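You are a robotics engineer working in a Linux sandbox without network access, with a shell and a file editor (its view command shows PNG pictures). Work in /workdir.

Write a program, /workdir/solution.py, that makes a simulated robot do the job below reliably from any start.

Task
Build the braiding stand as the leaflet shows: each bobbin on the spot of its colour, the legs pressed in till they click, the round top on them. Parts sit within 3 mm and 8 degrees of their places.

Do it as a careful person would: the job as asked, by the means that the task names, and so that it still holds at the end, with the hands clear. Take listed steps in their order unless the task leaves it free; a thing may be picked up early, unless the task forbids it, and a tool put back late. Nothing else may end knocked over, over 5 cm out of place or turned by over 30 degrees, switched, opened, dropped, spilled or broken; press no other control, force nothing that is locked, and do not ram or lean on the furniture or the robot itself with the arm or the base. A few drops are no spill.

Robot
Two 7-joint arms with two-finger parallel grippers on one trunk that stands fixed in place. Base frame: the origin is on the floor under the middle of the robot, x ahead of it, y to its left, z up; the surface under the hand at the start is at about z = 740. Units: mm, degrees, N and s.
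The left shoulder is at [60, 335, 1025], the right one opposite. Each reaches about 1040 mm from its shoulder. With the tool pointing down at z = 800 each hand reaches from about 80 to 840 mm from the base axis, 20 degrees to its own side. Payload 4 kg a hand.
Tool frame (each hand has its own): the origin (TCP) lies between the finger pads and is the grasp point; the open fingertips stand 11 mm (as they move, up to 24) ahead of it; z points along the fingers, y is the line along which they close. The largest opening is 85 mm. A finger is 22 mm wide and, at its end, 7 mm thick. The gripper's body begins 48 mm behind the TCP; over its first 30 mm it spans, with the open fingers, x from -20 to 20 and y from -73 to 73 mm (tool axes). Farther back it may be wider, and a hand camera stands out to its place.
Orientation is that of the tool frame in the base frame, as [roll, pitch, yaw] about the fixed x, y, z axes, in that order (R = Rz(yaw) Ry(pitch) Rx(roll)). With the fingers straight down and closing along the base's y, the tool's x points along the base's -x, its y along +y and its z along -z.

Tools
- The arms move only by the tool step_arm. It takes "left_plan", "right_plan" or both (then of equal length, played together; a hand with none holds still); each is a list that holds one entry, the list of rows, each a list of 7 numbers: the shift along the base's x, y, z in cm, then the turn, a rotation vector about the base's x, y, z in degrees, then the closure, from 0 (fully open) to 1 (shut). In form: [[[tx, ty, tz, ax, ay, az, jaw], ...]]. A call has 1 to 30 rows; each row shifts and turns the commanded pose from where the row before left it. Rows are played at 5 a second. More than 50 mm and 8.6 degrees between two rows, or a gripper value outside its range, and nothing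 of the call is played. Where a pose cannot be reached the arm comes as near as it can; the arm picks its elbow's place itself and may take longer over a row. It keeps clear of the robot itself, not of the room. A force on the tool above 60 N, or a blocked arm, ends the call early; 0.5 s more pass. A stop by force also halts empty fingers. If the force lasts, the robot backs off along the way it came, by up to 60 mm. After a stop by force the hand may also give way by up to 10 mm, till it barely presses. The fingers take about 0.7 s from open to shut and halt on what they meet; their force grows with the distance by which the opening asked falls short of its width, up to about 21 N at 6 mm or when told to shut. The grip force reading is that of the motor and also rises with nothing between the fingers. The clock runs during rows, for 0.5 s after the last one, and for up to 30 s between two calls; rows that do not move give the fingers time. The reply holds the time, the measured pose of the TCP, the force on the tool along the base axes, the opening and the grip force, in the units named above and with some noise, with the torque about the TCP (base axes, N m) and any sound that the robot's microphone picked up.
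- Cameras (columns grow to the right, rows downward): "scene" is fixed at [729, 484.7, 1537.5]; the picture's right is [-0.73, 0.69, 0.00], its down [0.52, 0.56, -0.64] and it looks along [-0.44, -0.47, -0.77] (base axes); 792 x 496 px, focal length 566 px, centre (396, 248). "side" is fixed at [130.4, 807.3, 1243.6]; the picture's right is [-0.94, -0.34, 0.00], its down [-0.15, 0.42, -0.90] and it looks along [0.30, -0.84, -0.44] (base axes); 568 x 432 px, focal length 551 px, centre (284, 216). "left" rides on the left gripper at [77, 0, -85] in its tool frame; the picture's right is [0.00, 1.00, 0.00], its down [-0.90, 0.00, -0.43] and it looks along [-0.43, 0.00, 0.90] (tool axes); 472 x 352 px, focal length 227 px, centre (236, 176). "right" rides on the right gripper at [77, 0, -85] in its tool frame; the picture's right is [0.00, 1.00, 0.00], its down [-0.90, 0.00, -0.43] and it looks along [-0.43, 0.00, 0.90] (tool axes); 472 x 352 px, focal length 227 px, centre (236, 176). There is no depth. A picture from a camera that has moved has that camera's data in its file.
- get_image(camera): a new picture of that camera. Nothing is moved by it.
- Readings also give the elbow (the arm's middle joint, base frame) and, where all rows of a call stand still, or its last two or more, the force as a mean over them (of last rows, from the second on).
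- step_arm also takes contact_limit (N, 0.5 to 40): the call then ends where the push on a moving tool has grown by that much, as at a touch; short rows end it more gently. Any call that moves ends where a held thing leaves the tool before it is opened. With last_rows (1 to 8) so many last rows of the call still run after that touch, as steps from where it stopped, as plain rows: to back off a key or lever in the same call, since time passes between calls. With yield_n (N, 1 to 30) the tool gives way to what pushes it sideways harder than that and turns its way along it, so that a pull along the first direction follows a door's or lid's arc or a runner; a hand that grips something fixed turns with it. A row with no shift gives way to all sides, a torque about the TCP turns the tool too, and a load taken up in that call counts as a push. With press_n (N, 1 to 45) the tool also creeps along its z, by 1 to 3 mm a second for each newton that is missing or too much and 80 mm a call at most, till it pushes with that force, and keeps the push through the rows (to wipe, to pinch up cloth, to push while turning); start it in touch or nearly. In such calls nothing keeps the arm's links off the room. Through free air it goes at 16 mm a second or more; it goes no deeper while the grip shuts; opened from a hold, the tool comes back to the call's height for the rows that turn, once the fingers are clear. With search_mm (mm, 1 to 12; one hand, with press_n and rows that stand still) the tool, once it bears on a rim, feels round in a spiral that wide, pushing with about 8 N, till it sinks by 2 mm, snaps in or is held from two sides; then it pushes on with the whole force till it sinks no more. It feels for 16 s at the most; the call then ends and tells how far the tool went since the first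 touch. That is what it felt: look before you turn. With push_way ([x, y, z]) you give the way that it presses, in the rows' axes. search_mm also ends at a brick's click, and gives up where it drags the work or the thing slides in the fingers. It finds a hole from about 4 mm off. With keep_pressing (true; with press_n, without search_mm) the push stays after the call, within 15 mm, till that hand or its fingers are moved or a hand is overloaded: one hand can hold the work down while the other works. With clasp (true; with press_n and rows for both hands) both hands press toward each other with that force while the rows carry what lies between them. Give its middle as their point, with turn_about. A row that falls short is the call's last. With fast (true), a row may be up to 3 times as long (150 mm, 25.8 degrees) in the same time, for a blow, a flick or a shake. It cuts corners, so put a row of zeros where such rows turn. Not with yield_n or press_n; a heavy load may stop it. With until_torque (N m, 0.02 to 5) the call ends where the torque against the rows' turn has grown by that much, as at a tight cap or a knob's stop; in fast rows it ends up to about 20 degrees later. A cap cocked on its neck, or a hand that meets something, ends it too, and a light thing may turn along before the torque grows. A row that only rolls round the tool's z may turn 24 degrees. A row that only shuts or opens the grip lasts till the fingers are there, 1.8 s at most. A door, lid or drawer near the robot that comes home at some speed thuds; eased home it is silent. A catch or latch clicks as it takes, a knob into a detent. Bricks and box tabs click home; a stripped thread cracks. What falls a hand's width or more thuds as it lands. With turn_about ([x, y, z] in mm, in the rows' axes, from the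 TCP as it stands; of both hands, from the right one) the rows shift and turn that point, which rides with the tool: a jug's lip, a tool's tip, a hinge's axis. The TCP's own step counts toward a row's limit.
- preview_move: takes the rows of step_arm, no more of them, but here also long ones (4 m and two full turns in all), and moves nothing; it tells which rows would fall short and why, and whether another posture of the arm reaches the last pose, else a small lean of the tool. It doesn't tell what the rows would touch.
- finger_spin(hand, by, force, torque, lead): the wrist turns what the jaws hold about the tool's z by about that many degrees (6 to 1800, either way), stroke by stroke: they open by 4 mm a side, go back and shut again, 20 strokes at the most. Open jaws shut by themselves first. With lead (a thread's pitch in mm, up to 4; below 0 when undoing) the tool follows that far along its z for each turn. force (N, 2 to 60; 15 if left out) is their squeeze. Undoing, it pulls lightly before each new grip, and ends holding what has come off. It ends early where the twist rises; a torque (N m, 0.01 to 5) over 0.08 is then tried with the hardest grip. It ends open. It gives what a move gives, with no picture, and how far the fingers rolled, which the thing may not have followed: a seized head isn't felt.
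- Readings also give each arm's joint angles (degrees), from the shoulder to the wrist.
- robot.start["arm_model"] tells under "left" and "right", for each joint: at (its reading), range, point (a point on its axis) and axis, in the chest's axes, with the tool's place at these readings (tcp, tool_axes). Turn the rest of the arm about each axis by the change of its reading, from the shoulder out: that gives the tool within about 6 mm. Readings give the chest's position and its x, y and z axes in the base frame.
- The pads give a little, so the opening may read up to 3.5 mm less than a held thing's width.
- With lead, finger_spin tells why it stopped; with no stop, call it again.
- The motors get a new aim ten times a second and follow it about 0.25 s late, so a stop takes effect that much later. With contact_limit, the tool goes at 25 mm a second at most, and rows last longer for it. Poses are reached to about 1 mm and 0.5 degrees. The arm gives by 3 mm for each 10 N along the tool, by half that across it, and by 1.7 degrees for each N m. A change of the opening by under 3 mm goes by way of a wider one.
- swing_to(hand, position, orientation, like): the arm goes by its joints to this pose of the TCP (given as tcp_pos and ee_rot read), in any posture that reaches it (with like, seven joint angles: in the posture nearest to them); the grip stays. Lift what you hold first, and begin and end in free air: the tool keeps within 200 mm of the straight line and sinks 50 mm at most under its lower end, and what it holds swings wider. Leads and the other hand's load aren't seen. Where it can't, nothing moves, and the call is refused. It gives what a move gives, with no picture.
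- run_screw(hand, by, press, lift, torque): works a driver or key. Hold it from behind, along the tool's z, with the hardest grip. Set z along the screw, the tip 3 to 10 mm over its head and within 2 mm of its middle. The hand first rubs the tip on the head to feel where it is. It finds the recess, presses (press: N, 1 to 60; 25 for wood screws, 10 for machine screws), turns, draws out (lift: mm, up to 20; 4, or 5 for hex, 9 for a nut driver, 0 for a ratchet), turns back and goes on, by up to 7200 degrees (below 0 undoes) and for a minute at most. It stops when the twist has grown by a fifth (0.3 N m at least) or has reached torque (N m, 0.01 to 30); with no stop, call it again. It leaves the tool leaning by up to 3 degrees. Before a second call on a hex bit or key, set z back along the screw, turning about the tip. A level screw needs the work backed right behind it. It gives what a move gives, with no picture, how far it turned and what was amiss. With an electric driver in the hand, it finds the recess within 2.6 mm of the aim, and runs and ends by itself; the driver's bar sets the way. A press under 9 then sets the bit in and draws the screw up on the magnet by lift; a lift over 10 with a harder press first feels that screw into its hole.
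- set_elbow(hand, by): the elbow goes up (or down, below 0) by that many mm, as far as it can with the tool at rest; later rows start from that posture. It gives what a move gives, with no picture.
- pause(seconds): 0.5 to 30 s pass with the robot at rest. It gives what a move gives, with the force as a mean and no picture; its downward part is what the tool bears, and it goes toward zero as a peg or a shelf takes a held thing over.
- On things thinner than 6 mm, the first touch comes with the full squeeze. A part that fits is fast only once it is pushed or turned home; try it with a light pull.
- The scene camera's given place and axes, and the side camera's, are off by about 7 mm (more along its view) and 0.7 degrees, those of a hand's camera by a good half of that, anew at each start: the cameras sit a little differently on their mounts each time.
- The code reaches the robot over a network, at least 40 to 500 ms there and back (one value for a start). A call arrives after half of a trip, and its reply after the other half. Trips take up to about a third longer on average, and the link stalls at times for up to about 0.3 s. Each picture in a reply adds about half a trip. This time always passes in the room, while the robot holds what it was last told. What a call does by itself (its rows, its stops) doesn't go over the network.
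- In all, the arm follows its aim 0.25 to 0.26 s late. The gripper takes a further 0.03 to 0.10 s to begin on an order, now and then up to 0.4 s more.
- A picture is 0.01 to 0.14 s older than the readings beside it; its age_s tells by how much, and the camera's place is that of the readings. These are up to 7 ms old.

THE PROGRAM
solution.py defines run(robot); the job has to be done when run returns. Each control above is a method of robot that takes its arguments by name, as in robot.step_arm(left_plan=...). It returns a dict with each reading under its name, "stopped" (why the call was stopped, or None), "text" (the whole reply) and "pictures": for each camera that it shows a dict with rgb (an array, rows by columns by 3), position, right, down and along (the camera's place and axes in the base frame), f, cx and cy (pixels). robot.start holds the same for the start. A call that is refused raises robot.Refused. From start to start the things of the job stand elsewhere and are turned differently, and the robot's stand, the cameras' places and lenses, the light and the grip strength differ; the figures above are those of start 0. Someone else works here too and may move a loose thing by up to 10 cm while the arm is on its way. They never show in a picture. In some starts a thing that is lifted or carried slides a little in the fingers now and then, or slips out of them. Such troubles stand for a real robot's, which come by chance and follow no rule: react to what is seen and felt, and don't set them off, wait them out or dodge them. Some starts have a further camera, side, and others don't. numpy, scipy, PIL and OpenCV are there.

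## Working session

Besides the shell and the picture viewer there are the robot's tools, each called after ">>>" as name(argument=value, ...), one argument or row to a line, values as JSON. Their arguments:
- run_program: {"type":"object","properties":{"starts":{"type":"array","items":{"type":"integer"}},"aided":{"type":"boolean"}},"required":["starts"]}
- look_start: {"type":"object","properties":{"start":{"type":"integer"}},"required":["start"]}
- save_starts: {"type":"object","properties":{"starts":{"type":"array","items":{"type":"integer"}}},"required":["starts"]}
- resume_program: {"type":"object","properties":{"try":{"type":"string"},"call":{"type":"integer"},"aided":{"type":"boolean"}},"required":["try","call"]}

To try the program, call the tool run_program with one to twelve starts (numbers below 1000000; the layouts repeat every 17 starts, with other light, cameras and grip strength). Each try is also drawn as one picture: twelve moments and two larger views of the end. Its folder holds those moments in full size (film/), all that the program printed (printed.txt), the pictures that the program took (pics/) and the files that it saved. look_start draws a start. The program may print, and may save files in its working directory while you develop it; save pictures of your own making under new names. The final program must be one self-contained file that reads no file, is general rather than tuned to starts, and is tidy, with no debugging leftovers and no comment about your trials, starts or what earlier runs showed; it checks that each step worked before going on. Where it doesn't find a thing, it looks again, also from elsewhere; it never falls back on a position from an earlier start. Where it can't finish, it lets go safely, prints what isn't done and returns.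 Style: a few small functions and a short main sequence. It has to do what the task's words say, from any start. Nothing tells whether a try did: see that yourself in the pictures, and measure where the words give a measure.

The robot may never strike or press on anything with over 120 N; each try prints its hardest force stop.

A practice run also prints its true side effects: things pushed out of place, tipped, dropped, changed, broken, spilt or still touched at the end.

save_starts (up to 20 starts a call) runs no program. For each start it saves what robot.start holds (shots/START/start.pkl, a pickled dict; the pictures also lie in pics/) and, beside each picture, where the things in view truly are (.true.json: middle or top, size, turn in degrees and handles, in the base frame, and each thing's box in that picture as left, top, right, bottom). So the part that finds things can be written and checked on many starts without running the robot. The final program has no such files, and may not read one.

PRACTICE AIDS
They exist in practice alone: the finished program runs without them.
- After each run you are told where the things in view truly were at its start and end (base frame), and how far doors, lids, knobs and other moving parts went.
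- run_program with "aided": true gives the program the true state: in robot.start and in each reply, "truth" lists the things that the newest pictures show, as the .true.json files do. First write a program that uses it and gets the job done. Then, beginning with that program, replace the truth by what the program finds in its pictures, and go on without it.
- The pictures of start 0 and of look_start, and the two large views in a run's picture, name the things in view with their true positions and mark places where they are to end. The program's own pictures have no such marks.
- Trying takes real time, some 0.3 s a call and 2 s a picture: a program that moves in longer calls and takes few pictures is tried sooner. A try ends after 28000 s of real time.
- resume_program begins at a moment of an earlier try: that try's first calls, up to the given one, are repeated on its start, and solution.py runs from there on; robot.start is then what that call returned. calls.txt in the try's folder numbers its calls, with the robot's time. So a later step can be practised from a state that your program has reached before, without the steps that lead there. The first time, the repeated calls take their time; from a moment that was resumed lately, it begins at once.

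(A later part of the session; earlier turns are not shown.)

```bash
cd /workdir; ls; wc -l dev/*.py; cat mk.sh; cat dev/g_job.py
```

```text
dev
mk.sh
old
pics
runs
shots
solution.py
start0
tmp
  107 dev/a_geometry.py
  118 dev/b_shapes.py
  198 dev/c_vision.py
   10 dev/calls.py
    8 dev/case.py
   34 dev/collect.py
   14 dev/colstat.py
   18 dev/d_hand.py
   21 dev/drops.py
  251 dev/e_scene.py
  190 dev/f_arm.py
   36 dev/fit0.py
   46 dev/fit1.py
  414 dev/g_job.py
   77 dev/hook.py
   13 dev/mont.py
   29 dev/off.py
    5 dev/see.py
    6 dev/shots.py
   12 dev/slides.py
   17 dev/t_cal.py
   33 dev/t_col.py
   22 dev/t_find.py
   15 dev/t_find2.py
   23 dev/t_find3.py
   32 dev/t_hand.py
   30 dev/t_prof.py
   17 dev/t_prof2.py
   28 dev/x_shapes.py
   43 dev/xlib.py
 1867 total
#!/bin/bash
cd /workdir; cat dev/[a-h]_*.py > solution.py; [ "$1" = final ] || cat dev/hook.py >> solution.py; [ "$1" = drop ] && cat dev/drops.py >> solution.py; python -c "import solution" && wc -l solution.py


# ---------------------------------------------------------------- looking about

def call_on(arm, arms):
    """Parks the other arm, so that this one has the table to itself."""
    for each in arms:
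        if each is not arm or arm.twisted():
            each.park()


def view_from(arm, target, distance, lean, roll):
    """A picture of the target, with the tool leaning forward and inward as given, clear of all things."""
    way = (lean[0], -arm.side * lean[1], -1)
    T = arm.aimed(target, distance, way, roll * np.sign(arm.roll))
    arm.travel_toward(raised(T, max(0, arm.scene.relief().overlap(T[None], arm.body(), 20)[0] + 20)))
    return arm.look()


def view_beside(arm, T):
    """A picture from a little to the side of this pose; with one from the pose, it tells distances."""
    aside = np.array([T @ pose((0, y, 0)) for y in (-70, 70)])
    lifts = np.maximum(arm.scene.relief(least=50).overlap(aside, arm.body(), 14) + 20, 0)
    best = np.argmin(lifts + posture(arm.side, aside)[0] / 4)
    arm.travel_toward(raised(aside[best], lifts[best]))
    return arm.look()


def sweep(arm, arms):
    """Pictures of this arm's half of the table."""
    call_on(arm, arms)
    return [view_from(arm, np.array([x, y * arm.side, TABLE_Z]), 420, (x / 3000, 0), 110)
            for x, y in ((330, 380), (620, 380), (620, 90), (330, 90))]


def circle_round(place, arms, arm=None, distance=350):
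    """Pictures of one place from several sides; unless an arm is named, by the nearer one."""
    arm = arm or max(arms, key=lambda arm: arm.side * place[1])
    call_on(arm, arms)
    return [view_from(arm, np.array([*place[:2], TABLE_Z + MAT_TOP]), distance, lean, roll)
            for lean, roll in (((0.1, 0.45), 130), ((0.4, 0), 75), ((0, 0.1), 15), ((0.25, -0.15), 130))]


def tune(arm, views, guess):
    """Calibrates the arm's camera on pictures of the base, if they agree, and tells whether they do."""
    scene, before = arm.scene, arm.lens.mount
    scene.prepare(views, scene.base)
    T = calibrate(arm.lens, views, [search(BASE, [view], [guess], (18, 18, 0), 6, FLAT)[0] for view in views])
    if min(likeness(BASE, T, [view])[0] for view in views) < SURE:
        arm.lens.mount = before
        return False
    arm.lens.cast = colour_cast(views, T)
    scene.move(scene.base, T)
    return True


def set_up(arm, arms):
    """Finds the base and calibrates the arm's camera on it from high up; gives the pictures taken."""
    scene = arm.scene
    for _ in range(3):
        views = sweep(arm, arms)
        T, score = max((scene.find(scene.base, [view]) for view in views), key=lambda pair: pair[1])
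        if score > SEEN:
            views += circle_round(T[:3, 3], arms, arm)
            if tune(arm, views[-4:], T):
                return views
    raise Trouble(f"the {arm.name} camera doesn't find the base")


def locate(thing, arms, views=()):
    """Finds a thing in these pictures or near where it last was, else anywhere on the table."""
    scene, views = arms[0].scene, list(views) or circle_round(thing.middle, arms)
    for next_arm in [*arms, None]:
        T, score = scene.find(thing, views)
        if GLIMPSED < score < SURE:
            views += circle_round(apply(T, thing.shape.middle), arms)
            T, score = scene.find(thing, views)
        if score > (SURE if next_arm or thing is scene.base else SEEN):
            return scene.move(thing, T)
        if next_arm:
            views += sweep(next_arm, arms)
    raise Trouble(f"the {thing.name} is nowhere to be seen")


def survey(scene, arms):
    """Finds all things; then it is safe to calibrate the cameras from close by as well."""
    taken = {arm: set_up(arm, arms) for arm in arms}
    for thing in scene.things:
        if thing.lost:
            locate(thing, arms, sum(taken.values(), []))
    for arm in arms[::-1]:
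        tune(arm, taken[arm][-4:] + circle_round(scene.base.middle, arms, arm, 170), scene.base.pose)


def inspect(scene, arms):
    """Looks the stand over; a part that has left its place counts as not done."""
    views = circle_round(scene.base.middle, arms)
    if not scene.confirm(scene.base, views):
        locate(scene.base, arms, views)
    for part in [scene.weight, *scene.bobbins, scene.top]:
        part.done = scene.confirm(part, views)


# ---------------------------------------------------------------- choosing a grasp

def turns(T, step):
    return np.array([spun(T, degrees) for degrees in range(0, 360, step or 15)])


def effort(arm, poses, relief, body):
    """What each pose costs in strain, tilt and closeness to things; infinite where it won't do."""
    tilt = np.degrees(np.arccos(-poses[:, 2, 2].clip(-1, 1)))
    cost = np.maximum(strain(arm.side, poses), strain(arm.side, raised(poses, 70))) + (tilt / 40) ** 2
    cost += abs(posture(arm.side, poses)[2] - arm.roll) / 400
    cost[(tilt > 60) | (abs(poses[:, 2, 1]) > 0.15)] = np.inf
    for margin, price in ((2, np.inf), (4, 4), (8, 2), (16, 1)):
        open_ = np.isfinite(cost)
        cost[open_] += np.where(relief.overlap(poses[open_], body, margin) > -1.5, price, 0)
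    return cost


def easiest(arm, poses, costs, via=None, tries=3):
    """The cheapest of the poses that the arm can really reach, or None."""
    return next((poses[k] for k in np.argsort(costs)[:tries]
                 if np.isfinite(costs[k]) and arm.can_reach(poses[k], via)), None)


def hand_about(grasp):
    """Points of a hand that opens and shuts for this grasp."""
    return np.vstack([hand_points(grasp.opening), hand_points(grasp.width)])


def choose_grasp(part, goal, arms):
    """An arm, a grasp and the pose for it, with which the part can be brought to the goal; else None."""
    scene, plans = arms[0].scene, []
    relief, places = scene.relief(part), [turns(T, 0) for T in (scene.settled(part), goal)]
    for arm, grasp in product(arms, part.kind.grasps):
        ends, body = [place @ grasp.pose for place in places], hand_about(grasp)
        costs = [effort(arm, poses, relief, body) for poses in ends]
        if part.missed is not None and norm(ends[0][0, :3, 3] - part.missed[:3, 3]) < 40:
            costs[0][abs(ends[0][:, :3, 1] @ part.missed[:3, 1]) > 0.9] = np.inf
        plans.append((grasp.cost + costs[0].min() + costs[1].min(), arm, grasp, ends, costs))
    tried = set()
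    for cost, arm, grasp, ends, costs in sorted(plans, key=lambda plan: plan[0]):
        attitude = arm, grasp.pose[:3, :3].tobytes(), grasp.pose[1, 3] > 1
        if np.isfinite(cost) and attitude not in tried and len(tried) < 8:
            tried.add(attitude)
            call_on(arm, arms)
            start = easiest(arm, ends[0], costs[0])
            if start is not None and easiest(arm, ends[1], costs[1], via=start) is not None:
                return arm, grasp, start


def free_spots(part, arms):
    """Poses on the mat in which the part has room and is easy to take: standing, and lying for each arm."""
    scene, shape, found = arms[0].scene, part.shape, []
    relief, centres = scene.relief(part), grid(range(-120, 121, 20), range(-320, 321, 20), [MAT_TOP])
    for lean, takers in {TOP: [], LEG: [(55, arms[:1]), (55, arms[1:])]}.get(shape, [(0, arms), (45, arms[:1]), (45, arms[1:])]):
        ways = [spun(pointing(way), 180) for way in (circle(1, 8) if lean else [UP])]
        spots = np.vstack([pose(centres - apply(T, shape.middle) * (1, 1, 0) - apply(T, shape.hull)[:, 2].min() * UP) @ T
                           for T in ways])
        ends = spots[:, :2, 3], spots[:, :2, 3] + 2 * shape.middle[2] * spots[:, :2, 2]
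        spots = scene.board.pose @ spots[(np.abs(ends) < BOARD_HALF - 30).all((0, 2))]
        spots = spots[relief.overlap(spots, shape.hull, 16) < 3]
        grasp = grasps(part.kind.grasps[0].width, [part.kind.held], [lean])[-1]
        costs = np.min([effort(arm, spots @ grasp.pose, relief, hand_about(grasp)) for arm in takers], 0)
        costs += sum(relief.overlap(spots, shape.hull, margin) > 3 for margin in (30, 50, 80)) / 2
        distances = norm(spots[:, :3, 3] - part.pose[:3, 3], axis=1)
        costs += np.where(distances > 30, distances / 400, np.inf)
        if np.isfinite(costs).any():
            found.append((lean + costs.min(), spots[costs.argmin()]))
    return [spot for _, spot in sorted(found, key=lambda pair: pair[0])]


# ---------------------------------------------------------------- handling a part

def aim(arm, part, planned):
    """Measures the part anew from two close places, and gives the pose for the grasp, set right by that."""
    scene = arm.scene
    grip = inv(scene.settled(part)) @ planned
    views = [view_beside(arm, raised(planned, 70))]
    arm.travel(raised(planned, 55))
    if not scene.confirm(part, [*views, arm.look()]):
        raise Trouble(f"the {part.name} isn't where it was")
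    T = scene.settled(part) @ grip
    if norm(difference(planned, T)[1]) > 12 or scene.relief(part).overlap(T[None], hand_about(arm.grasp), 0) > 1:
        raise Trouble(f"the {part.name} needs another grasp")
    return T


def pick(part, arm, grasp, planned):
    arm.grasp = grasp
    arm.set_opening(grasp.opening)
    T = aim(arm, part, planned)
    arm.go(raised(T, 40))
    if arm.go(T, contact_limit=4):
        arm.go(raised(arm.pose, 1))
    part.lost, part.missed = True, T
    if norm(difference(arm.pose, T)[0]) > 6:
        raise Trouble(f"the hand doesn't get to the {part.name}")
    arm.set_opening(0)
    if abs(arm.read("gripper_width") - grasp.width) > 5.5:
        raise Trouble(f"the fingers didn't close on the {part.name}")
    arm.origin = part.pose if part.shape is TOP else arm.scene.settled(part)
    arm.load, arm.grip, part.missed = part, inv(arm.pose) @ arm.origin, None
    arm.scene.move(part, arm.origin)
    if part.shape is not LEG:
        check_grip(arm, first=True)
    arm.go(raised(arm.pose, 15))


def check_grip(arm, first=False):
    """Measures how the part sits in the fingers; gives the picture.

    One picture tells little of distance. So at first the part's height is taken as known,
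    and later it is taken to slide downward rather than to the side.
    """
    part, view, tool = arm.load, arm.look(), arm.pose
    arm.scene.prepare([view], part)
    axes = np.transpose([np.cross(tool[:3, 1], UP), tool[:3, 1], UP])
    spread = (1.5, 1.5, 0.3, 0.5, 0.5, 3) if first else (0.5, 0.7, 3, 0.5, 0.3, 2)
    guesses = part.variants() if part.shape is TOP else [part.pose]
    near = search(part.shape, [view], guesses, (2, 2, 0) if first else (0, 0, 8), 2, spread, axes)
    sight = unit(part.middle - view.eye)
    nudged = search(part.shape, [view], [part.pose], (4, 2, 0), 2, (1.5, 1.5, 0.3, 0.5, 0.5, 0.5),
                    np.transpose([np.cross(tool[:3, 1], sight), tool[:3, 1], sight]))
    swung = [raised(tool @ pose(turn=(0, turn, 0)) @ arm.grip, -18) for turn in range(-24, 25, 2)]
    aside = 0 if part.shape is LEG else 8
    far = search(part.shape, [view], swung, (aside, 0, 24), 2, (0.3 + aside / 3, 2, 3, 1, 2, 1), axes)
    T, score = steady(steady(near, nudged, 0.12), far, 0.17)
    if score > SEEN:
        part.pose, arm.grip = T, inv(tool) @ T
    return view


def over(arm, goal, height):
    """The tool's pose, with the least turn, that holds the part this high over the goal."""
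    step = arm.load.shape.symmetry or 0.01
    return raised(spun(goal, step * round(heading(inv(goal) @ arm.load.pose) / step)), height) @ inv(arm.grip)


def roomy_pose(arm, goal):
    """The tool's pose that holds the part at the goal, turned so that the hand has room there."""
    part = arm.load
    poses = turns(goal, part.shape.symmetry) @ inv(arm.grip)
    end = easiest(arm, poses, effort(arm, raised(poses, 3), arm.scene.relief(part), hand_about(arm.grasp)), tries=10)
    if end is None:
        raise Trouble(f"there is no room for the hand that sets the {part.name} down")
    return end


def check_base(arm):
    """Measures the held part and the base in one picture."""
    if not arm.scene.confirm(arm.scene.base, [check_grip(arm)]):
        raise Trouble("the base isn't where it was")


def line_up(arm):
    """Brings the held part just over its place, steering by the pictures, or till it touches."""
    part, scene = arm.load, arm.scene
    end = roomy_pose(arm, scene.place_of(part))
    clear_of_base = pose((0, 4.5 * arm.grip[1, 3] * (part is scene.top), 0))
    arm.travel_toward(raised(end @ clear_of_base, part.kind.entry + 30))
    check_base(arm)
    arm.travel(over(arm, scene.place_of(part), part.kind.entry + 26))
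    for share in (1, 0.8, 0.6, 0.6):
        shift, turn = difference(arm.pose, over(arm, scene.place_of(part), part.kind.entry + 7))
        if arm.go(moved(arm.pose, share * shift, share * turn), contact_limit=4):
            break
        (check_grip if part is scene.top else check_base)(arm)
        off = inv(scene.place_of(part)) @ part.pose
        if norm(off[:2, 3]) < 0.9 and angle(off[:3, 2], UP) < 2:
            break


def lower(arm, goal):
    """Lowers the held part till it bears, feeling for the way in if it stops early; tells whether it is in."""
    part = arm.load

    def is_in():
        return part.clicked or part.pose[2, 3] - goal[2, 3] < part.kind.entry / 2

    if not part.clicked:
        arm.go(raised(arm.pose, goal[2, 3] - part.pose[2, 3] - 12), contact_limit=9)
    if not is_in():
        arm.press(8, search_mm=4)
    return is_in()


def insert(arm):
    """Puts the held part into its seat, and tells whether it went home.

    A leg is pressed till it clicks; where no click is heard, a light pull tells whether it is fast.
    """
    part = arm.load
    line_up(arm)
    is_in = lower(arm, arm.scene.place_of(part))
    if part.shape is not LEG:
        return is_in
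    if is_in and not part.clicked:
        arm.press(18)
    if not part.clicked:
        part.clicked = arm.go(raised(arm.pose, 12), contact_limit=4.5)
    return part.clicked


def let_go(arm):
    """Opens the fingers a little, and takes the hand up and away."""
    arm.load = None
    arm.set_opening(arm.grasp.opening)
    arm.go(raised(arm.pose, 65))


def set_down(arm, goal):
    arm.travel(raised(roomy_pose(arm, goal), 20))
    lower(arm, goal)
    let_go(arm)


def empty_hand(arm, arms):
    """After trouble, what the hand holds goes back or onto the mat, or else straight down till it bears."""
    if arm.load and not arm.load.clicked:
        arm.load.lost = True
        for goal in sorted([arm.origin, *free_spots(arm.load, arms)], key=lambda T: not upright(T)):
            with suppress(Trouble):
                if arm.load:
                    set_down(arm, goal)
    if arm.opening == 0:
        arm.load = None
        if arm.read("gripper_width") > 8:
            arm.go(raised(arm.pose, TABLE_Z - arm.pose[2, 3]), contact_limit=4)
        let_go(arm)


# ---------------------------------------------------------------- the job

def rearrange(part, scene, arms):
    """Brings a part that is in an awkward place to where it is easier to take."""
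    for spot in free_spots(part, arms):
        plan = (upright(spot) or not upright(part.pose)) and choose_grasp(part, spot, arms)
        if plan:
            pick(part, *plan)
            return set_down(plan[0], spot)
    part.lost, part.missed = True, None
    raise Trouble(f"no hand can bring the {part.name} to its place")


def fit_in(part, scene, arms):
    """One go at taking a part and putting it in its seat."""
    plan = choose_grasp(part, scene.place_of(part), arms)
    if not plan:
        rearrange(part, scene, arms)
        raise Trouble(f"the {part.name} had to be moved first")
    arm = plan[0]
    pick(part, *plan)
    if not any(insert(arm) for _ in range(3)):
        raise Trouble(f"the {part.name} doesn't go into its place")
    let_go(arm)
    if part.shape is not LEG:
        views = [arm.look(), view_beside(arm, arm.pose)]
        if not (scene.confirm(part, views) and scene.in_place(part)):
            scene.base.lost = part.lost = True
            raise Trouble(f"the {part.name} isn't seen in its place")


def install(part, scene, arms):
    """Tries till the part is in its seat, or till the same trouble keeps coming up."""
    troubles = []
    while not part.done:
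        try:
            for arm in arms:
                empty_hand(arm, arms)
            for thing in (scene.base, part):
                if thing.lost and not thing.clicked:
                    locate(thing, arms)
            if not (part.clicked if part.shape is LEG else scene.in_place(part)):
                fit_in(part, scene, arms)
            part.done, part.lost, part.pose = True, False, scene.place_of(part)
        except Trouble as trouble:
            troubles.append(str(trouble))
            if troubles.count(str(trouble)) == 5 or len(troubles) == 15:
                raise
            print(f"Trying again: {trouble}.")


def share_out_holes(scene):
    """The leg nearest to the base goes to the farthest hole, so that none is carried over another."""
    way = np.mean([leg.middle for leg in scene.legs], 0) - scene.base.middle
    scene.legs.sort(key=lambda leg: leg.middle @ way)
    seats = sorted((pose((*hole, 6)) for hole in HOLES), key=lambda seat: (scene.base.pose @ seat)[:3, 3] @ way)
    for leg, seat in zip(scene.legs, seats):
        leg.seat = seat


def run(robot):
    scene = Scene()
    arms = [Arm(robot, name, scene) for name in ("right", "left")]
    try:
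        survey(scene, arms)
        share_out_holes(scene)
        for _ in range(3):
            for part in scene.to_do():
                install(part, scene, arms)
            inspect(scene, arms)
            if not scene.to_do():
                break
    except Trouble as trouble:
        print(f"Giving up: {trouble}.")
    for arm in arms:
        with suppress(Trouble):
            empty_hand(arm, arms)
            arm.park()
    left = ", ".join(part.name for part in scene.to_do())
    print(f"Not in place: {left}." if left else "The braiding stand is built.")
```

```bash
cd /workdir; cat dev/f_arm.py
```

```text
# ---------------------------------------------------------------- moving an arm

def posture(side, poses):
    """The wrist's distance from the shoulder, its bend and its roll, with the elbow up."""
    y, z, at = np.moveaxis(poses[..., :3, 1:], -1, 0)
    span = at - 310 * z - (60, 335 * side, 1025)
    reach, way = norm(span, axis=-1, keepdims=True), unit(span)
    along = (421 ** 2 - 314 ** 2 + reach ** 2) / (2 * reach)
    elbow = along * way + np.sqrt(np.maximum(421 ** 2 - along ** 2, 0)) * unit(UP - way[..., 2:] * way)
    forearm = unit(span - elbow)
    hinge = np.cross(forearm, z)
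    roll = np.arctan2((np.cross(y, hinge) * z).sum(-1), -(y * hinge).sum(-1))
    return reach[..., 0], np.degrees(np.arccos((forearm * z).sum(-1))), np.degrees(roll)


def range_used(side, poses):
    """For each limit of the arm: 0 in an easy posture, 1 at the limit."""
    reach, bend, roll = posture(side, poses)
    return np.array([(reach - 640) / 80, (360 - reach) / 90, (bend - 95) / 17, (50 - bend) / 32,
                     (abs(roll) - 110) / 45]).clip(0)


def strain(side, poses):
    used = range_used(side, poses)
    return np.where(used.max(0) < 1, 2 * (used ** 2).sum(0), np.inf)


def between(A, B, twist=0.0, step=40, detour=0.0):
    """Even steps from A to B, which roll the tool the way round that comes nearest to twist."""
    swing = unit(np.cross(A[:3, 2], B[:3, 2])) * angle(A[:3, 2], B[:3, 2])
    roll = heading(inv(moved(A, turn=swing)) @ B)
    roll += 360 * round((twist - roll) / 360)
    shift = B[:3, 3] - A[:3, 3]
    t = np.linspace(0, 1, int(max(norm(shift) + detour, 5 * np.hypot(norm(swing), roll)) / step) + 2)[:, None]
    return pose(A[:3, 3] + t * shift, t * swing) @ pose(-A[:3, 3]) @ A @ pose(turn=t * roll * UP)


class Arm:
    def __init__(self, robot, name, scene):
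        self.robot, self.name, self.scene = robot, name, scene
        self.side = 1 if name == "left" else -1
        self.reading, self.lens = robot.start, Lens()
        self.opening = 85
        self.load = self.origin = None      # the part in the hand, and where it was taken from
        self.grasp = self.grip = None       # how it is held, and its pose in the tool frame

    def read(self, name):
        return self.reading[f"{self.name}_{name}"]

    @property
    def pose(self):
        turn = Rotation.from_euler("xyz", self.read("ee_rot"), degrees=True)
        return pose(self.read("tcp_pos"), turn.as_rotvec(degrees=True))

    @property
    def roll(self):
        return self.side * self.read("joint angles")[6]

    def call(self, control, **arguments):
        try:
            reply = getattr(self.robot, control)(**arguments)
        except self.robot.Refused as refusal:
            raise Trouble(f"{control} was refused: {refusal}") from refusal
        if self.load and self.load.shape is LEG and "snap" in reply["text"]:
            self.load.clicked = True
        return reply

    def plan(self, path):
        """The path as the rows of a call."""
        steps = [difference(A, B) for A, B in zip(path, path[1:])]
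        rows = [[*(shift / 10).tolist(), *turn.tolist(), 1 - self.opening / 85] for shift, turn in steps]
        return {f"{self.name}_plan": [rows]}

    def play(self, path, **options):
        """Moves along the path, as near to it as the arm can, and tells whether a touch ended the move."""
        path = [path[0], *(T for A, B in zip(path, path[1:]) for T in between(A, B)[1:])]
        played = path[:30] + path[:30][-1:]
        self.reading = self.call("step_arm", **self.plan(played), **options)
        self.check_load()
        if self.reading["stopped"] and not options:
            raise Trouble(self.reading["stopped"])
        if self.reading["stopped"]:
            return True
        short = re.search(r"out of reach.*?row (\d+)", self.reading["text"])
        last = min(int(short[1]), 29) if short else 29
        if short and norm(difference(self.pose, played[last])[0]) > 40:
            raise OutOfReach(f"the {self.name} hand doesn't reach that far")
        return len(path) > last + 1 and self.play([self.pose, *path[last + 1:]], **options)

    def check_load(self):
        part = self.load
        if part:
            part.pose = self.pose @ self.grip
            if "left the tool" in self.reading["text"] or self.read("gripper_width") < self.grasp.width - 7:
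                part.lost, self.load = True, None
                self.reading = self.call("step_arm", **self.plan([self.pose] * 4))      # lets the fingers shut
                raise Trouble(f"the {part.name} slipped out of the fingers")

    def go(self, T, **options):
        return self.play(between(self.pose, T), **options)

    def set_opening(self, width):
        self.opening = min(width, 85)
        self.play([self.pose] * 4)

    def press(self, force, **options):
        self.play([self.pose] * 6, press_n=force, push_way=[0, 0, -1], **options)

    def body(self):
        """Points of the hand and of what it holds, in the tool frame."""
        points = hand_points(self.read("gripper_width"))
        return np.vstack([points, apply(self.grip, self.load.shape.hull)]) if self.load else points

    def route(self, goal, start=None):
        """Paths up, across and down to the goal, straight or round a corner, whichever is least toil."""
        start, roll = (self.pose, self.roll) if start is None else (start, posture(self.side, start)[2])
        relief = self.scene.relief(self.load, least=MAT_TOP if self.load else 50, cushion=14 if self.load else 6)
        a, b, body, best = start[:2, 3], goal[:2, 3], self.body(), (np.inf, None, 0)
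        aside = np.vstack([circle(radius, 8) for radius in (60, 120, 220)])[:, :2]
        for corner in [a, *(centre + shift for centre in (a, (a + b) / 2, b) for shift in aside)]:
            marks = np.cumsum([0, norm(corner - a), norm(b - corner)])
            if marks[2] < best[0]:
                path = between(start, goal, posture(self.side, goal)[2] - roll, 12, marks[2] - norm(b - a))
                along = np.linspace(0, marks[2], len(path))
                path[:, :2, 3] = np.transpose([np.interp(along, marks, c) for c in zip(a, corner, b)])
                path[:, 2, 3] = self.heights(path[:, 2, 3], relief.overlap(path, body, 14) + 14, along)
                cost = self.toil(np.array([start, *path, goal])) * (1.12 if marks[1] else 1)
                if cost < best[0]:
                    best = cost, path, np.searchsorted(along, marks[1])
        _, path, bend = best
        stride = 2 if self.load else 3
        pieces = [[start, path[0]], [*path[:bend:stride], path[bend]], [*path[bend:-1:stride], path[-1]], [path[-1], goal]]
        return [piece for piece in pieces if np.abs(piece[-1] - piece[0]).max() > 0.01]

    def heights(self, straight, rise, along):
        """Ramps over what is in the way. A load is kept low, so that it comes to no harm if it falls."""
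        dip = 2 * np.minimum(along, along[::-1]) if self.load else 0
        return (straight + np.maximum(rise, -dip) - 1.5 * (abs(along - along[:, None]) - 20).clip(0)).max(1)

    def toil(self, path):
        """A path's length, and more for nearing the arm's limits, or for carrying high or near the edge."""
        steps = norm(np.diff(path[:, :3, 3], axis=0), axis=1)
        if self.load:
            at = apply(inv(self.scene.board.pose), (path[1:] @ self.grip)[:, :3, 3])
            steps *= 1 + ((at[:, 2] - MAT_TOP) / 45) ** 2
            steps *= 1 + (abs(at[:, :2]) - BOARD_HALF + 65).clip(0).sum(1) / 30
        return steps.sum() * (1 + 4 * norm((range_used(self.side, path).max(1) - 0.8).clip(0)))

    def travel(self, goal):
        for path in self.route(goal):
            self.play([self.pose, *path[1:]])

    def travel_toward(self, goal):
        with suppress(OutOfReach):
            self.travel(goal)

    def park(self):
        """Goes high up to its own side; there it unwinds its shoulder if that has twisted."""
        roll, place = np.clip(self.roll, -110, 110), pose((450, 560 * self.side, 1110)) @ DOWN
        if norm(self.pose[:3, 3] - place[:3, 3]) > 10:
            self.travel_toward(spun(place, roll - posture(self.side, place)[2]))
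        if self.twisted():
            with suppress(Trouble):
                self.reading = self.call("swing_to", hand=self.name, position=self.read("tcp_pos"),
                                         orientation=self.read("ee_rot"),
                                         like=[-30, 20, 0, 75, 0, 85, float(self.side * roll)])

    def twisted(self):
        return abs(self.read("joint angles")[2]) > 60

    def can_reach(self, goal, via=None):
        pieces = self.route(goal) if via is None else self.route(via) + self.route(goal, via)
        path = np.vstack([[self.pose], *(piece[1:] for piece in pieces), [goal]])
        path = path[np.linspace(0, len(path) - 1, min(len(path), 31)).round().astype(int)]
        return "short" not in self.call("preview_move", **self.plan(path))["text"]

    def aimed(self, target, distance, way, roll):
        """The pose, with the tool along way and this roll, whose camera sees the target from that far."""
        T = pointing(way)
        for _ in range(3):
            T[:3, 3] = target - T[:3, :3] @ (distance * np.array([-0.2, 0, 0.98]) + (77, 0, -85))
            T = spun(T, roll - posture(self.side, T)[2])
        return T

    def look(self):
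        picture = self.call("get_image", camera=self.name)["pictures"][self.name]
        boxes = hand_boxes(self.read("gripper_width"))[:7]
        return View(picture, self.lens, [apply(self.pose, box(*corners)) for corners in boxes])
```

```bash
cd /workdir; cat dev/a_geometry.py dev/b_shapes.py dev/d_hand.py
```

```text
"""Builds the braiding stand: counterweight, four bobbins, four legs, round top.

Units are mm, degrees and N. Poses are 4 x 4 matrices in the base frame. Things are found by
fitting their shapes to the pictures of the hand cameras, which are calibrated on the stand's base.
"""
import re
from contextlib import suppress
from dataclasses import dataclass, field, replace
from functools import cache, cached_property
from itertools import product

import cv2
import numpy as np
from numpy.linalg import inv, norm
from scipy.spatial.transform import Rotation

UP = np.array([0.0, 0.0, 1.0])
TABLE_Z = 740.0


class Trouble(Exception):
    """A step could not be done."""


class OutOfReach(Trouble):
    """An arm could not keep to its path."""


# ---------------------------------------------------------------- geometry

def unit(v):
    return v / np.maximum(norm(v, axis=-1, keepdims=True), 1e-9)


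def pose(at=(0, 0, 0), turn=(0, 0, 0)):
    """The pose with this position and this rotation vector; rows of them give a stack of poses."""
    T = np.zeros((*np.broadcast_shapes(np.shape(at), np.shape(turn))[:-1], 4, 4))
    T[..., :3, :3] = Rotation.from_rotvec(turn, degrees=True).as_matrix()
    T[..., :3, 3], T[..., 3, 3] = at, 1
    return T


def apply(T, points):
    return np.asarray(points) @ T[:3, :3].T + T[:3, 3]


def spun(T, degrees):
    """T turned about its own z."""
    return T @ pose(turn=UP * degrees)


def raised(T, height):
    return pose(UP * height) @ T


def moved(T, shift=(0, 0, 0), turn=(0, 0, 0), about=(0, 0, 0)):
    """T shifted, and turned about one of its own points; both in the base's axes."""
    pivot = apply(T, about)
    return pose(pivot + shift, turn) @ pose(-pivot) @ T


def difference(A, B):
    """The shift and the rotation vector that lead from A to B."""
    turn = Rotation.from_matrix(B[:3, :3] @ A[:3, :3].T).as_rotvec(degrees=True)
    return B[:3, 3] - A[:3, 3], turn


def pointing(axis, at=(0, 0, 0)):
    """A pose with its z along the axis and its y level."""
    return pose(at, UP * np.degrees(np.arctan2(axis[1], axis[0]))) @ pose(turn=(0, angle(axis, UP), 0))


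def heading(T):
    return np.degrees(np.arctan2(T[1, 0], T[0, 0]))


def angle(a, b):
    return np.degrees(np.arccos(np.clip(unit(np.asarray(a)) @ unit(np.asarray(b)), -1, 1)))


def upright(T):
    return T[2, 2] > 0.9


def circle(radius, count, height=0.0):
    a = np.linspace(0, 2 * np.pi, count, endpoint=False)
    return np.c_[radius * np.cos(a), radius * np.sin(a), np.full(count, height)]


def grid(*axes):
    return np.stack(np.meshgrid(*axes, indexing="ij"), -1).reshape(-1, len(axes)).astype(float)


def box(low, high, step=1e6):
    """The corners of a box; with a step, points that fill it."""
    return grid(*[np.linspace(a, b, int(np.ceil((b - a) / step)) + 1) for a, b in zip(low, high)])


def draw_heights(canvas, blocks, to_pixels):
    """Paints the hull of each block of points with the height of its top, the highest last."""
    for block in sorted(blocks, key=lambda points: points[:, 2].max()):
        hull = cv2.convexHull(np.clip(to_pixels(block), -3000, 3000).round().astype(np.int32))
        cv2.fillConvexPoly(canvas, hull, float(block[:, 2].max()))
    return canvas


DOWN = pose(turn=(0, 180, 0))


# ---------------------------------------------------------------- shapes

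@dataclass(eq=False)
class Shape:
    """What a thing looks like, in its own frame: origin in the middle of its foot, z up."""
    profile: list = ()      # (height, radius) of a turned thing
    rings: list = ()        # round edges: (x, y, height, radius)
    lines: list = ()        # straight edges: (from, to)
    paint: list = ()        # (colour, points on the surface)
    marks: list = ()        # likewise, for the faces that tell it from other things of its colour
    blocks: list = ()       # sets of points whose hulls hold the thing
    symmetry: float = 360   # it looks the same when turned by this much
    detail: float = 2       # points on a round edge for each mm of its radius

    @cached_property
    def hull(self):
        return np.vstack(self.blocks)

    @cached_property
    def middle(self):
        return UP * self.hull[:, 2].max() / 2

    @cached_property
    def fixed_edges(self):
        pieces = [line(a, b) for a, b in self.lines]
        for *centre, radius in self.rings:
            spokes = circle(1, int(np.clip(self.detail * radius, 14, 72)))
            pieces.append(np.c_[centre + radius * spokes, np.cross(UP, spokes)])
        return np.vstack(pieces)

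    def outline(self, eye):
        """Points on the edges that are seen from the eye, and the edges' directions there."""
        pieces = [self.fixed_edges]
        for (low, radius), (high, upper_radius) in zip(self.profile, self.profile[1:]):
            if radius == upper_radius and high - low > 4 and norm(eye[:2]) > 1.2 * radius:
                aside = np.arccos(radius / norm(eye[:2]))
                for a in np.arctan2(eye[1], eye[0]) + np.array([-aside, aside]):
                    x, y = radius * np.cos(a), radius * np.sin(a)
                    pieces.append(line((x, y, low + 1), (x, y, high - 1)))
        edges = np.vstack(pieces)
        edges = edges[self.shows(edges[:, :3], eye)]
        return edges[:, :3], edges[:, 3:]

    def shows(self, points, eye, room=-0.05):
        """Which of the points the thing doesn't hide itself; with room, by a clear angle."""
        if not self.profile:
            return np.ones(len(points), bool)
        steps = np.geomspace(1.5, 60, 18)
        ray = points[:, None] + unit(eye - points)[:, None] * steps[:, None]
        radius = np.interp(ray[..., 2], *np.transpose(self.profile), left=-9, right=-9)
        return (np.hypot(ray[..., 0], ray[..., 1]) > radius + room * np.minimum(steps, 4)).all(1)


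def line(a, b):
    """Points along a straight edge, with its direction."""
    way = np.subtract(b, a, dtype=float)
    points = np.linspace(a, b, int(np.clip(norm(way) / 3, 2, 32)))
    return np.c_[points, np.tile(unit(way), (len(points), 1))]


def rectangle(low, high):
    """The edges of a rectangle that has two of them along y."""
    corners = [low, (low[0], high[1], low[2]), high, (high[0], low[1], high[2])]
    return list(zip(corners, corners[1:] + corners[:1]))


def skin(radius, *heights):
    return np.vstack([circle(radius, 16, height) for height in heights])


def rims(*rings):
    return [(0, 0, height, radius) for height, radius in rings]


def bobbin_shape(colour):
    half = [(0, 16), (2, 18), (7, 18), (9, 15.8)]
    profile = half + [(38 - height, radius) for height, radius in half[::-1]]
    return Shape(profile=profile, rings=rims(*profile, (0, 5.8), (38, 5.8)),
                 paint=[(colour, skin(15.8, 12, 17, 21, 26))], marks=[("wood", skin(11.5, 0, 38))],
                 blocks=[skin(18, 0, 38)], symmetry=0)


WEIGHT = Shape(profile=[(0, 12.7), (1.3, 14), (28, 14), (31, 4.5), (36, 4.5), (38, 8), (47, 8), (48, 7)],
               rings=rims((1.3, 14), (28, 14), (38, 8), (48, 7.2)),
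               paint=[("yellow", np.vstack([skin(14, 4, 13, 22), skin(11, 29), skin(8, 42)]))],
               blocks=[skin(14, 0, 30), skin(8, 30, 48)], symmetry=0)
LEG = Shape(profile=[(0, 6), (14, 6), (14.01, 9), (193, 9), (194, 8), (194.01, 5), (199, 5), (204, 2.8)],
            rings=rims((14, 9), (24.5, 9), (193, 9), (194, 5), (204, 2.8)),
            paint=[("yellow", skin(9, 17, 21)), ("wood", skin(9, 60, 120, 180))],
            marks=[("yellow", skin(9, 17, 21))],
            blocks=[skin(9, low, low + 34) for low in range(0, 204, 34)], symmetry=0, detail=5)

BASE_TOP, PEG_TOP = 20, 42
SPOTS = {"red": (-70, 0), "green": (0, 70), "yellow": (70, 0), "blue": (0, -70)}
HOLES = list(product((-42, 42), repeat=2))
BASE = Shape(rings=[(*at, BASE_TOP, 21.5) for at in SPOTS.values()]
             + [(*at, BASE_TOP, 6.8) for at in HOLES] + rims((BASE_TOP, 15.3)),
             lines=rectangle((-94, -94, BASE_TOP), (94, 94, BASE_TOP)),
             paint=[(colour, circle(19, 12, BASE_TOP) + (*at, 0)) for colour, at in SPOTS.items()],
             blocks=[box((-95, -95, 0), (95, 95, BASE_TOP))]
             + [skin(4, BASE_TOP, PEG_TOP) + (*at, 0) for at in SPOTS.values()])
TOP = Shape(profile=[(0, 75), (18, 75)],
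            rings=rims((0, 75), (18, 74), (18, 22.8)) + [(*at, 18, 3) for at in HOLES],
            paint=[("wood", np.vstack([circle(35, 8, 18), circle(68, 16, 18)]))],
            blocks=[skin(76, 0, 18)], symmetry=90)

MAT_TOP, BOARD_HALF = 12, np.array([155, 360])
RACK = [(x, y, 18) for y in (200, 260) for x in (20, 90)]
BOARD = Shape(lines=rectangle((-151, -356, MAT_TOP), (151, 356, MAT_TOP))
              + rectangle((0, 175, 32), (110, 285, 32)),
              paint=[("mat", grid([-140, -60, 140], np.linspace(-345, 345, 10), [MAT_TOP]))],
              blocks=[box((*-BOARD_HALF, 0), (*BOARD_HALF, MAT_TOP)), box((0, 175, 0), (110, 285, 32))]
              + [box((-10, y - 6, 0), (140, y + 6, 24)) for y in (-293, -197)])
LEAFLET = Shape(lines=rectangle((0, -210, 0), (135, 210, 265)),
                paint=[("white", grid([3], np.linspace(-200, 200, 20), [6]))],
                blocks=[box((0.51 * low, -210, low), (195, 210, low + 19)) for low in range(0, 265, 19)])


# ---------------------------------------------------------------- the hand and the arm

def hand_boxes(width):
    """The boxes (low and high corner, tool frame) that hold a hand opened this wide."""
    tip = np.interp(width, (0, 36, 51, 70, 85), (24, 22, 20, 16, 11))
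    finger = [((-11, 0, tip - 14), (11, 9, tip)), ((-11, 0, tip - 37), (11, 13, tip - 14)),
              ((-18, 0, -48), (18, 32, tip - 37))]
    fingers = [np.sort(np.add(corners, (0, width / 2, 0)) * (1, side, 1), 0)
               for corners in finger for side in (1, -1)]
    return fingers + [((-20, -70, -90), (20, 70, -48)), ((-56, -20, -125), (100, 20, -80)),
                      ((-45, -48, -175), (82, 48, -122)), ((-40, -40, -360), (40, 40, -88))]


@cache
def hand_points(width):
    return np.vstack([box(low, high, 14 if low[2] > -50 else 21) for low, high in hand_boxes(width)])
```

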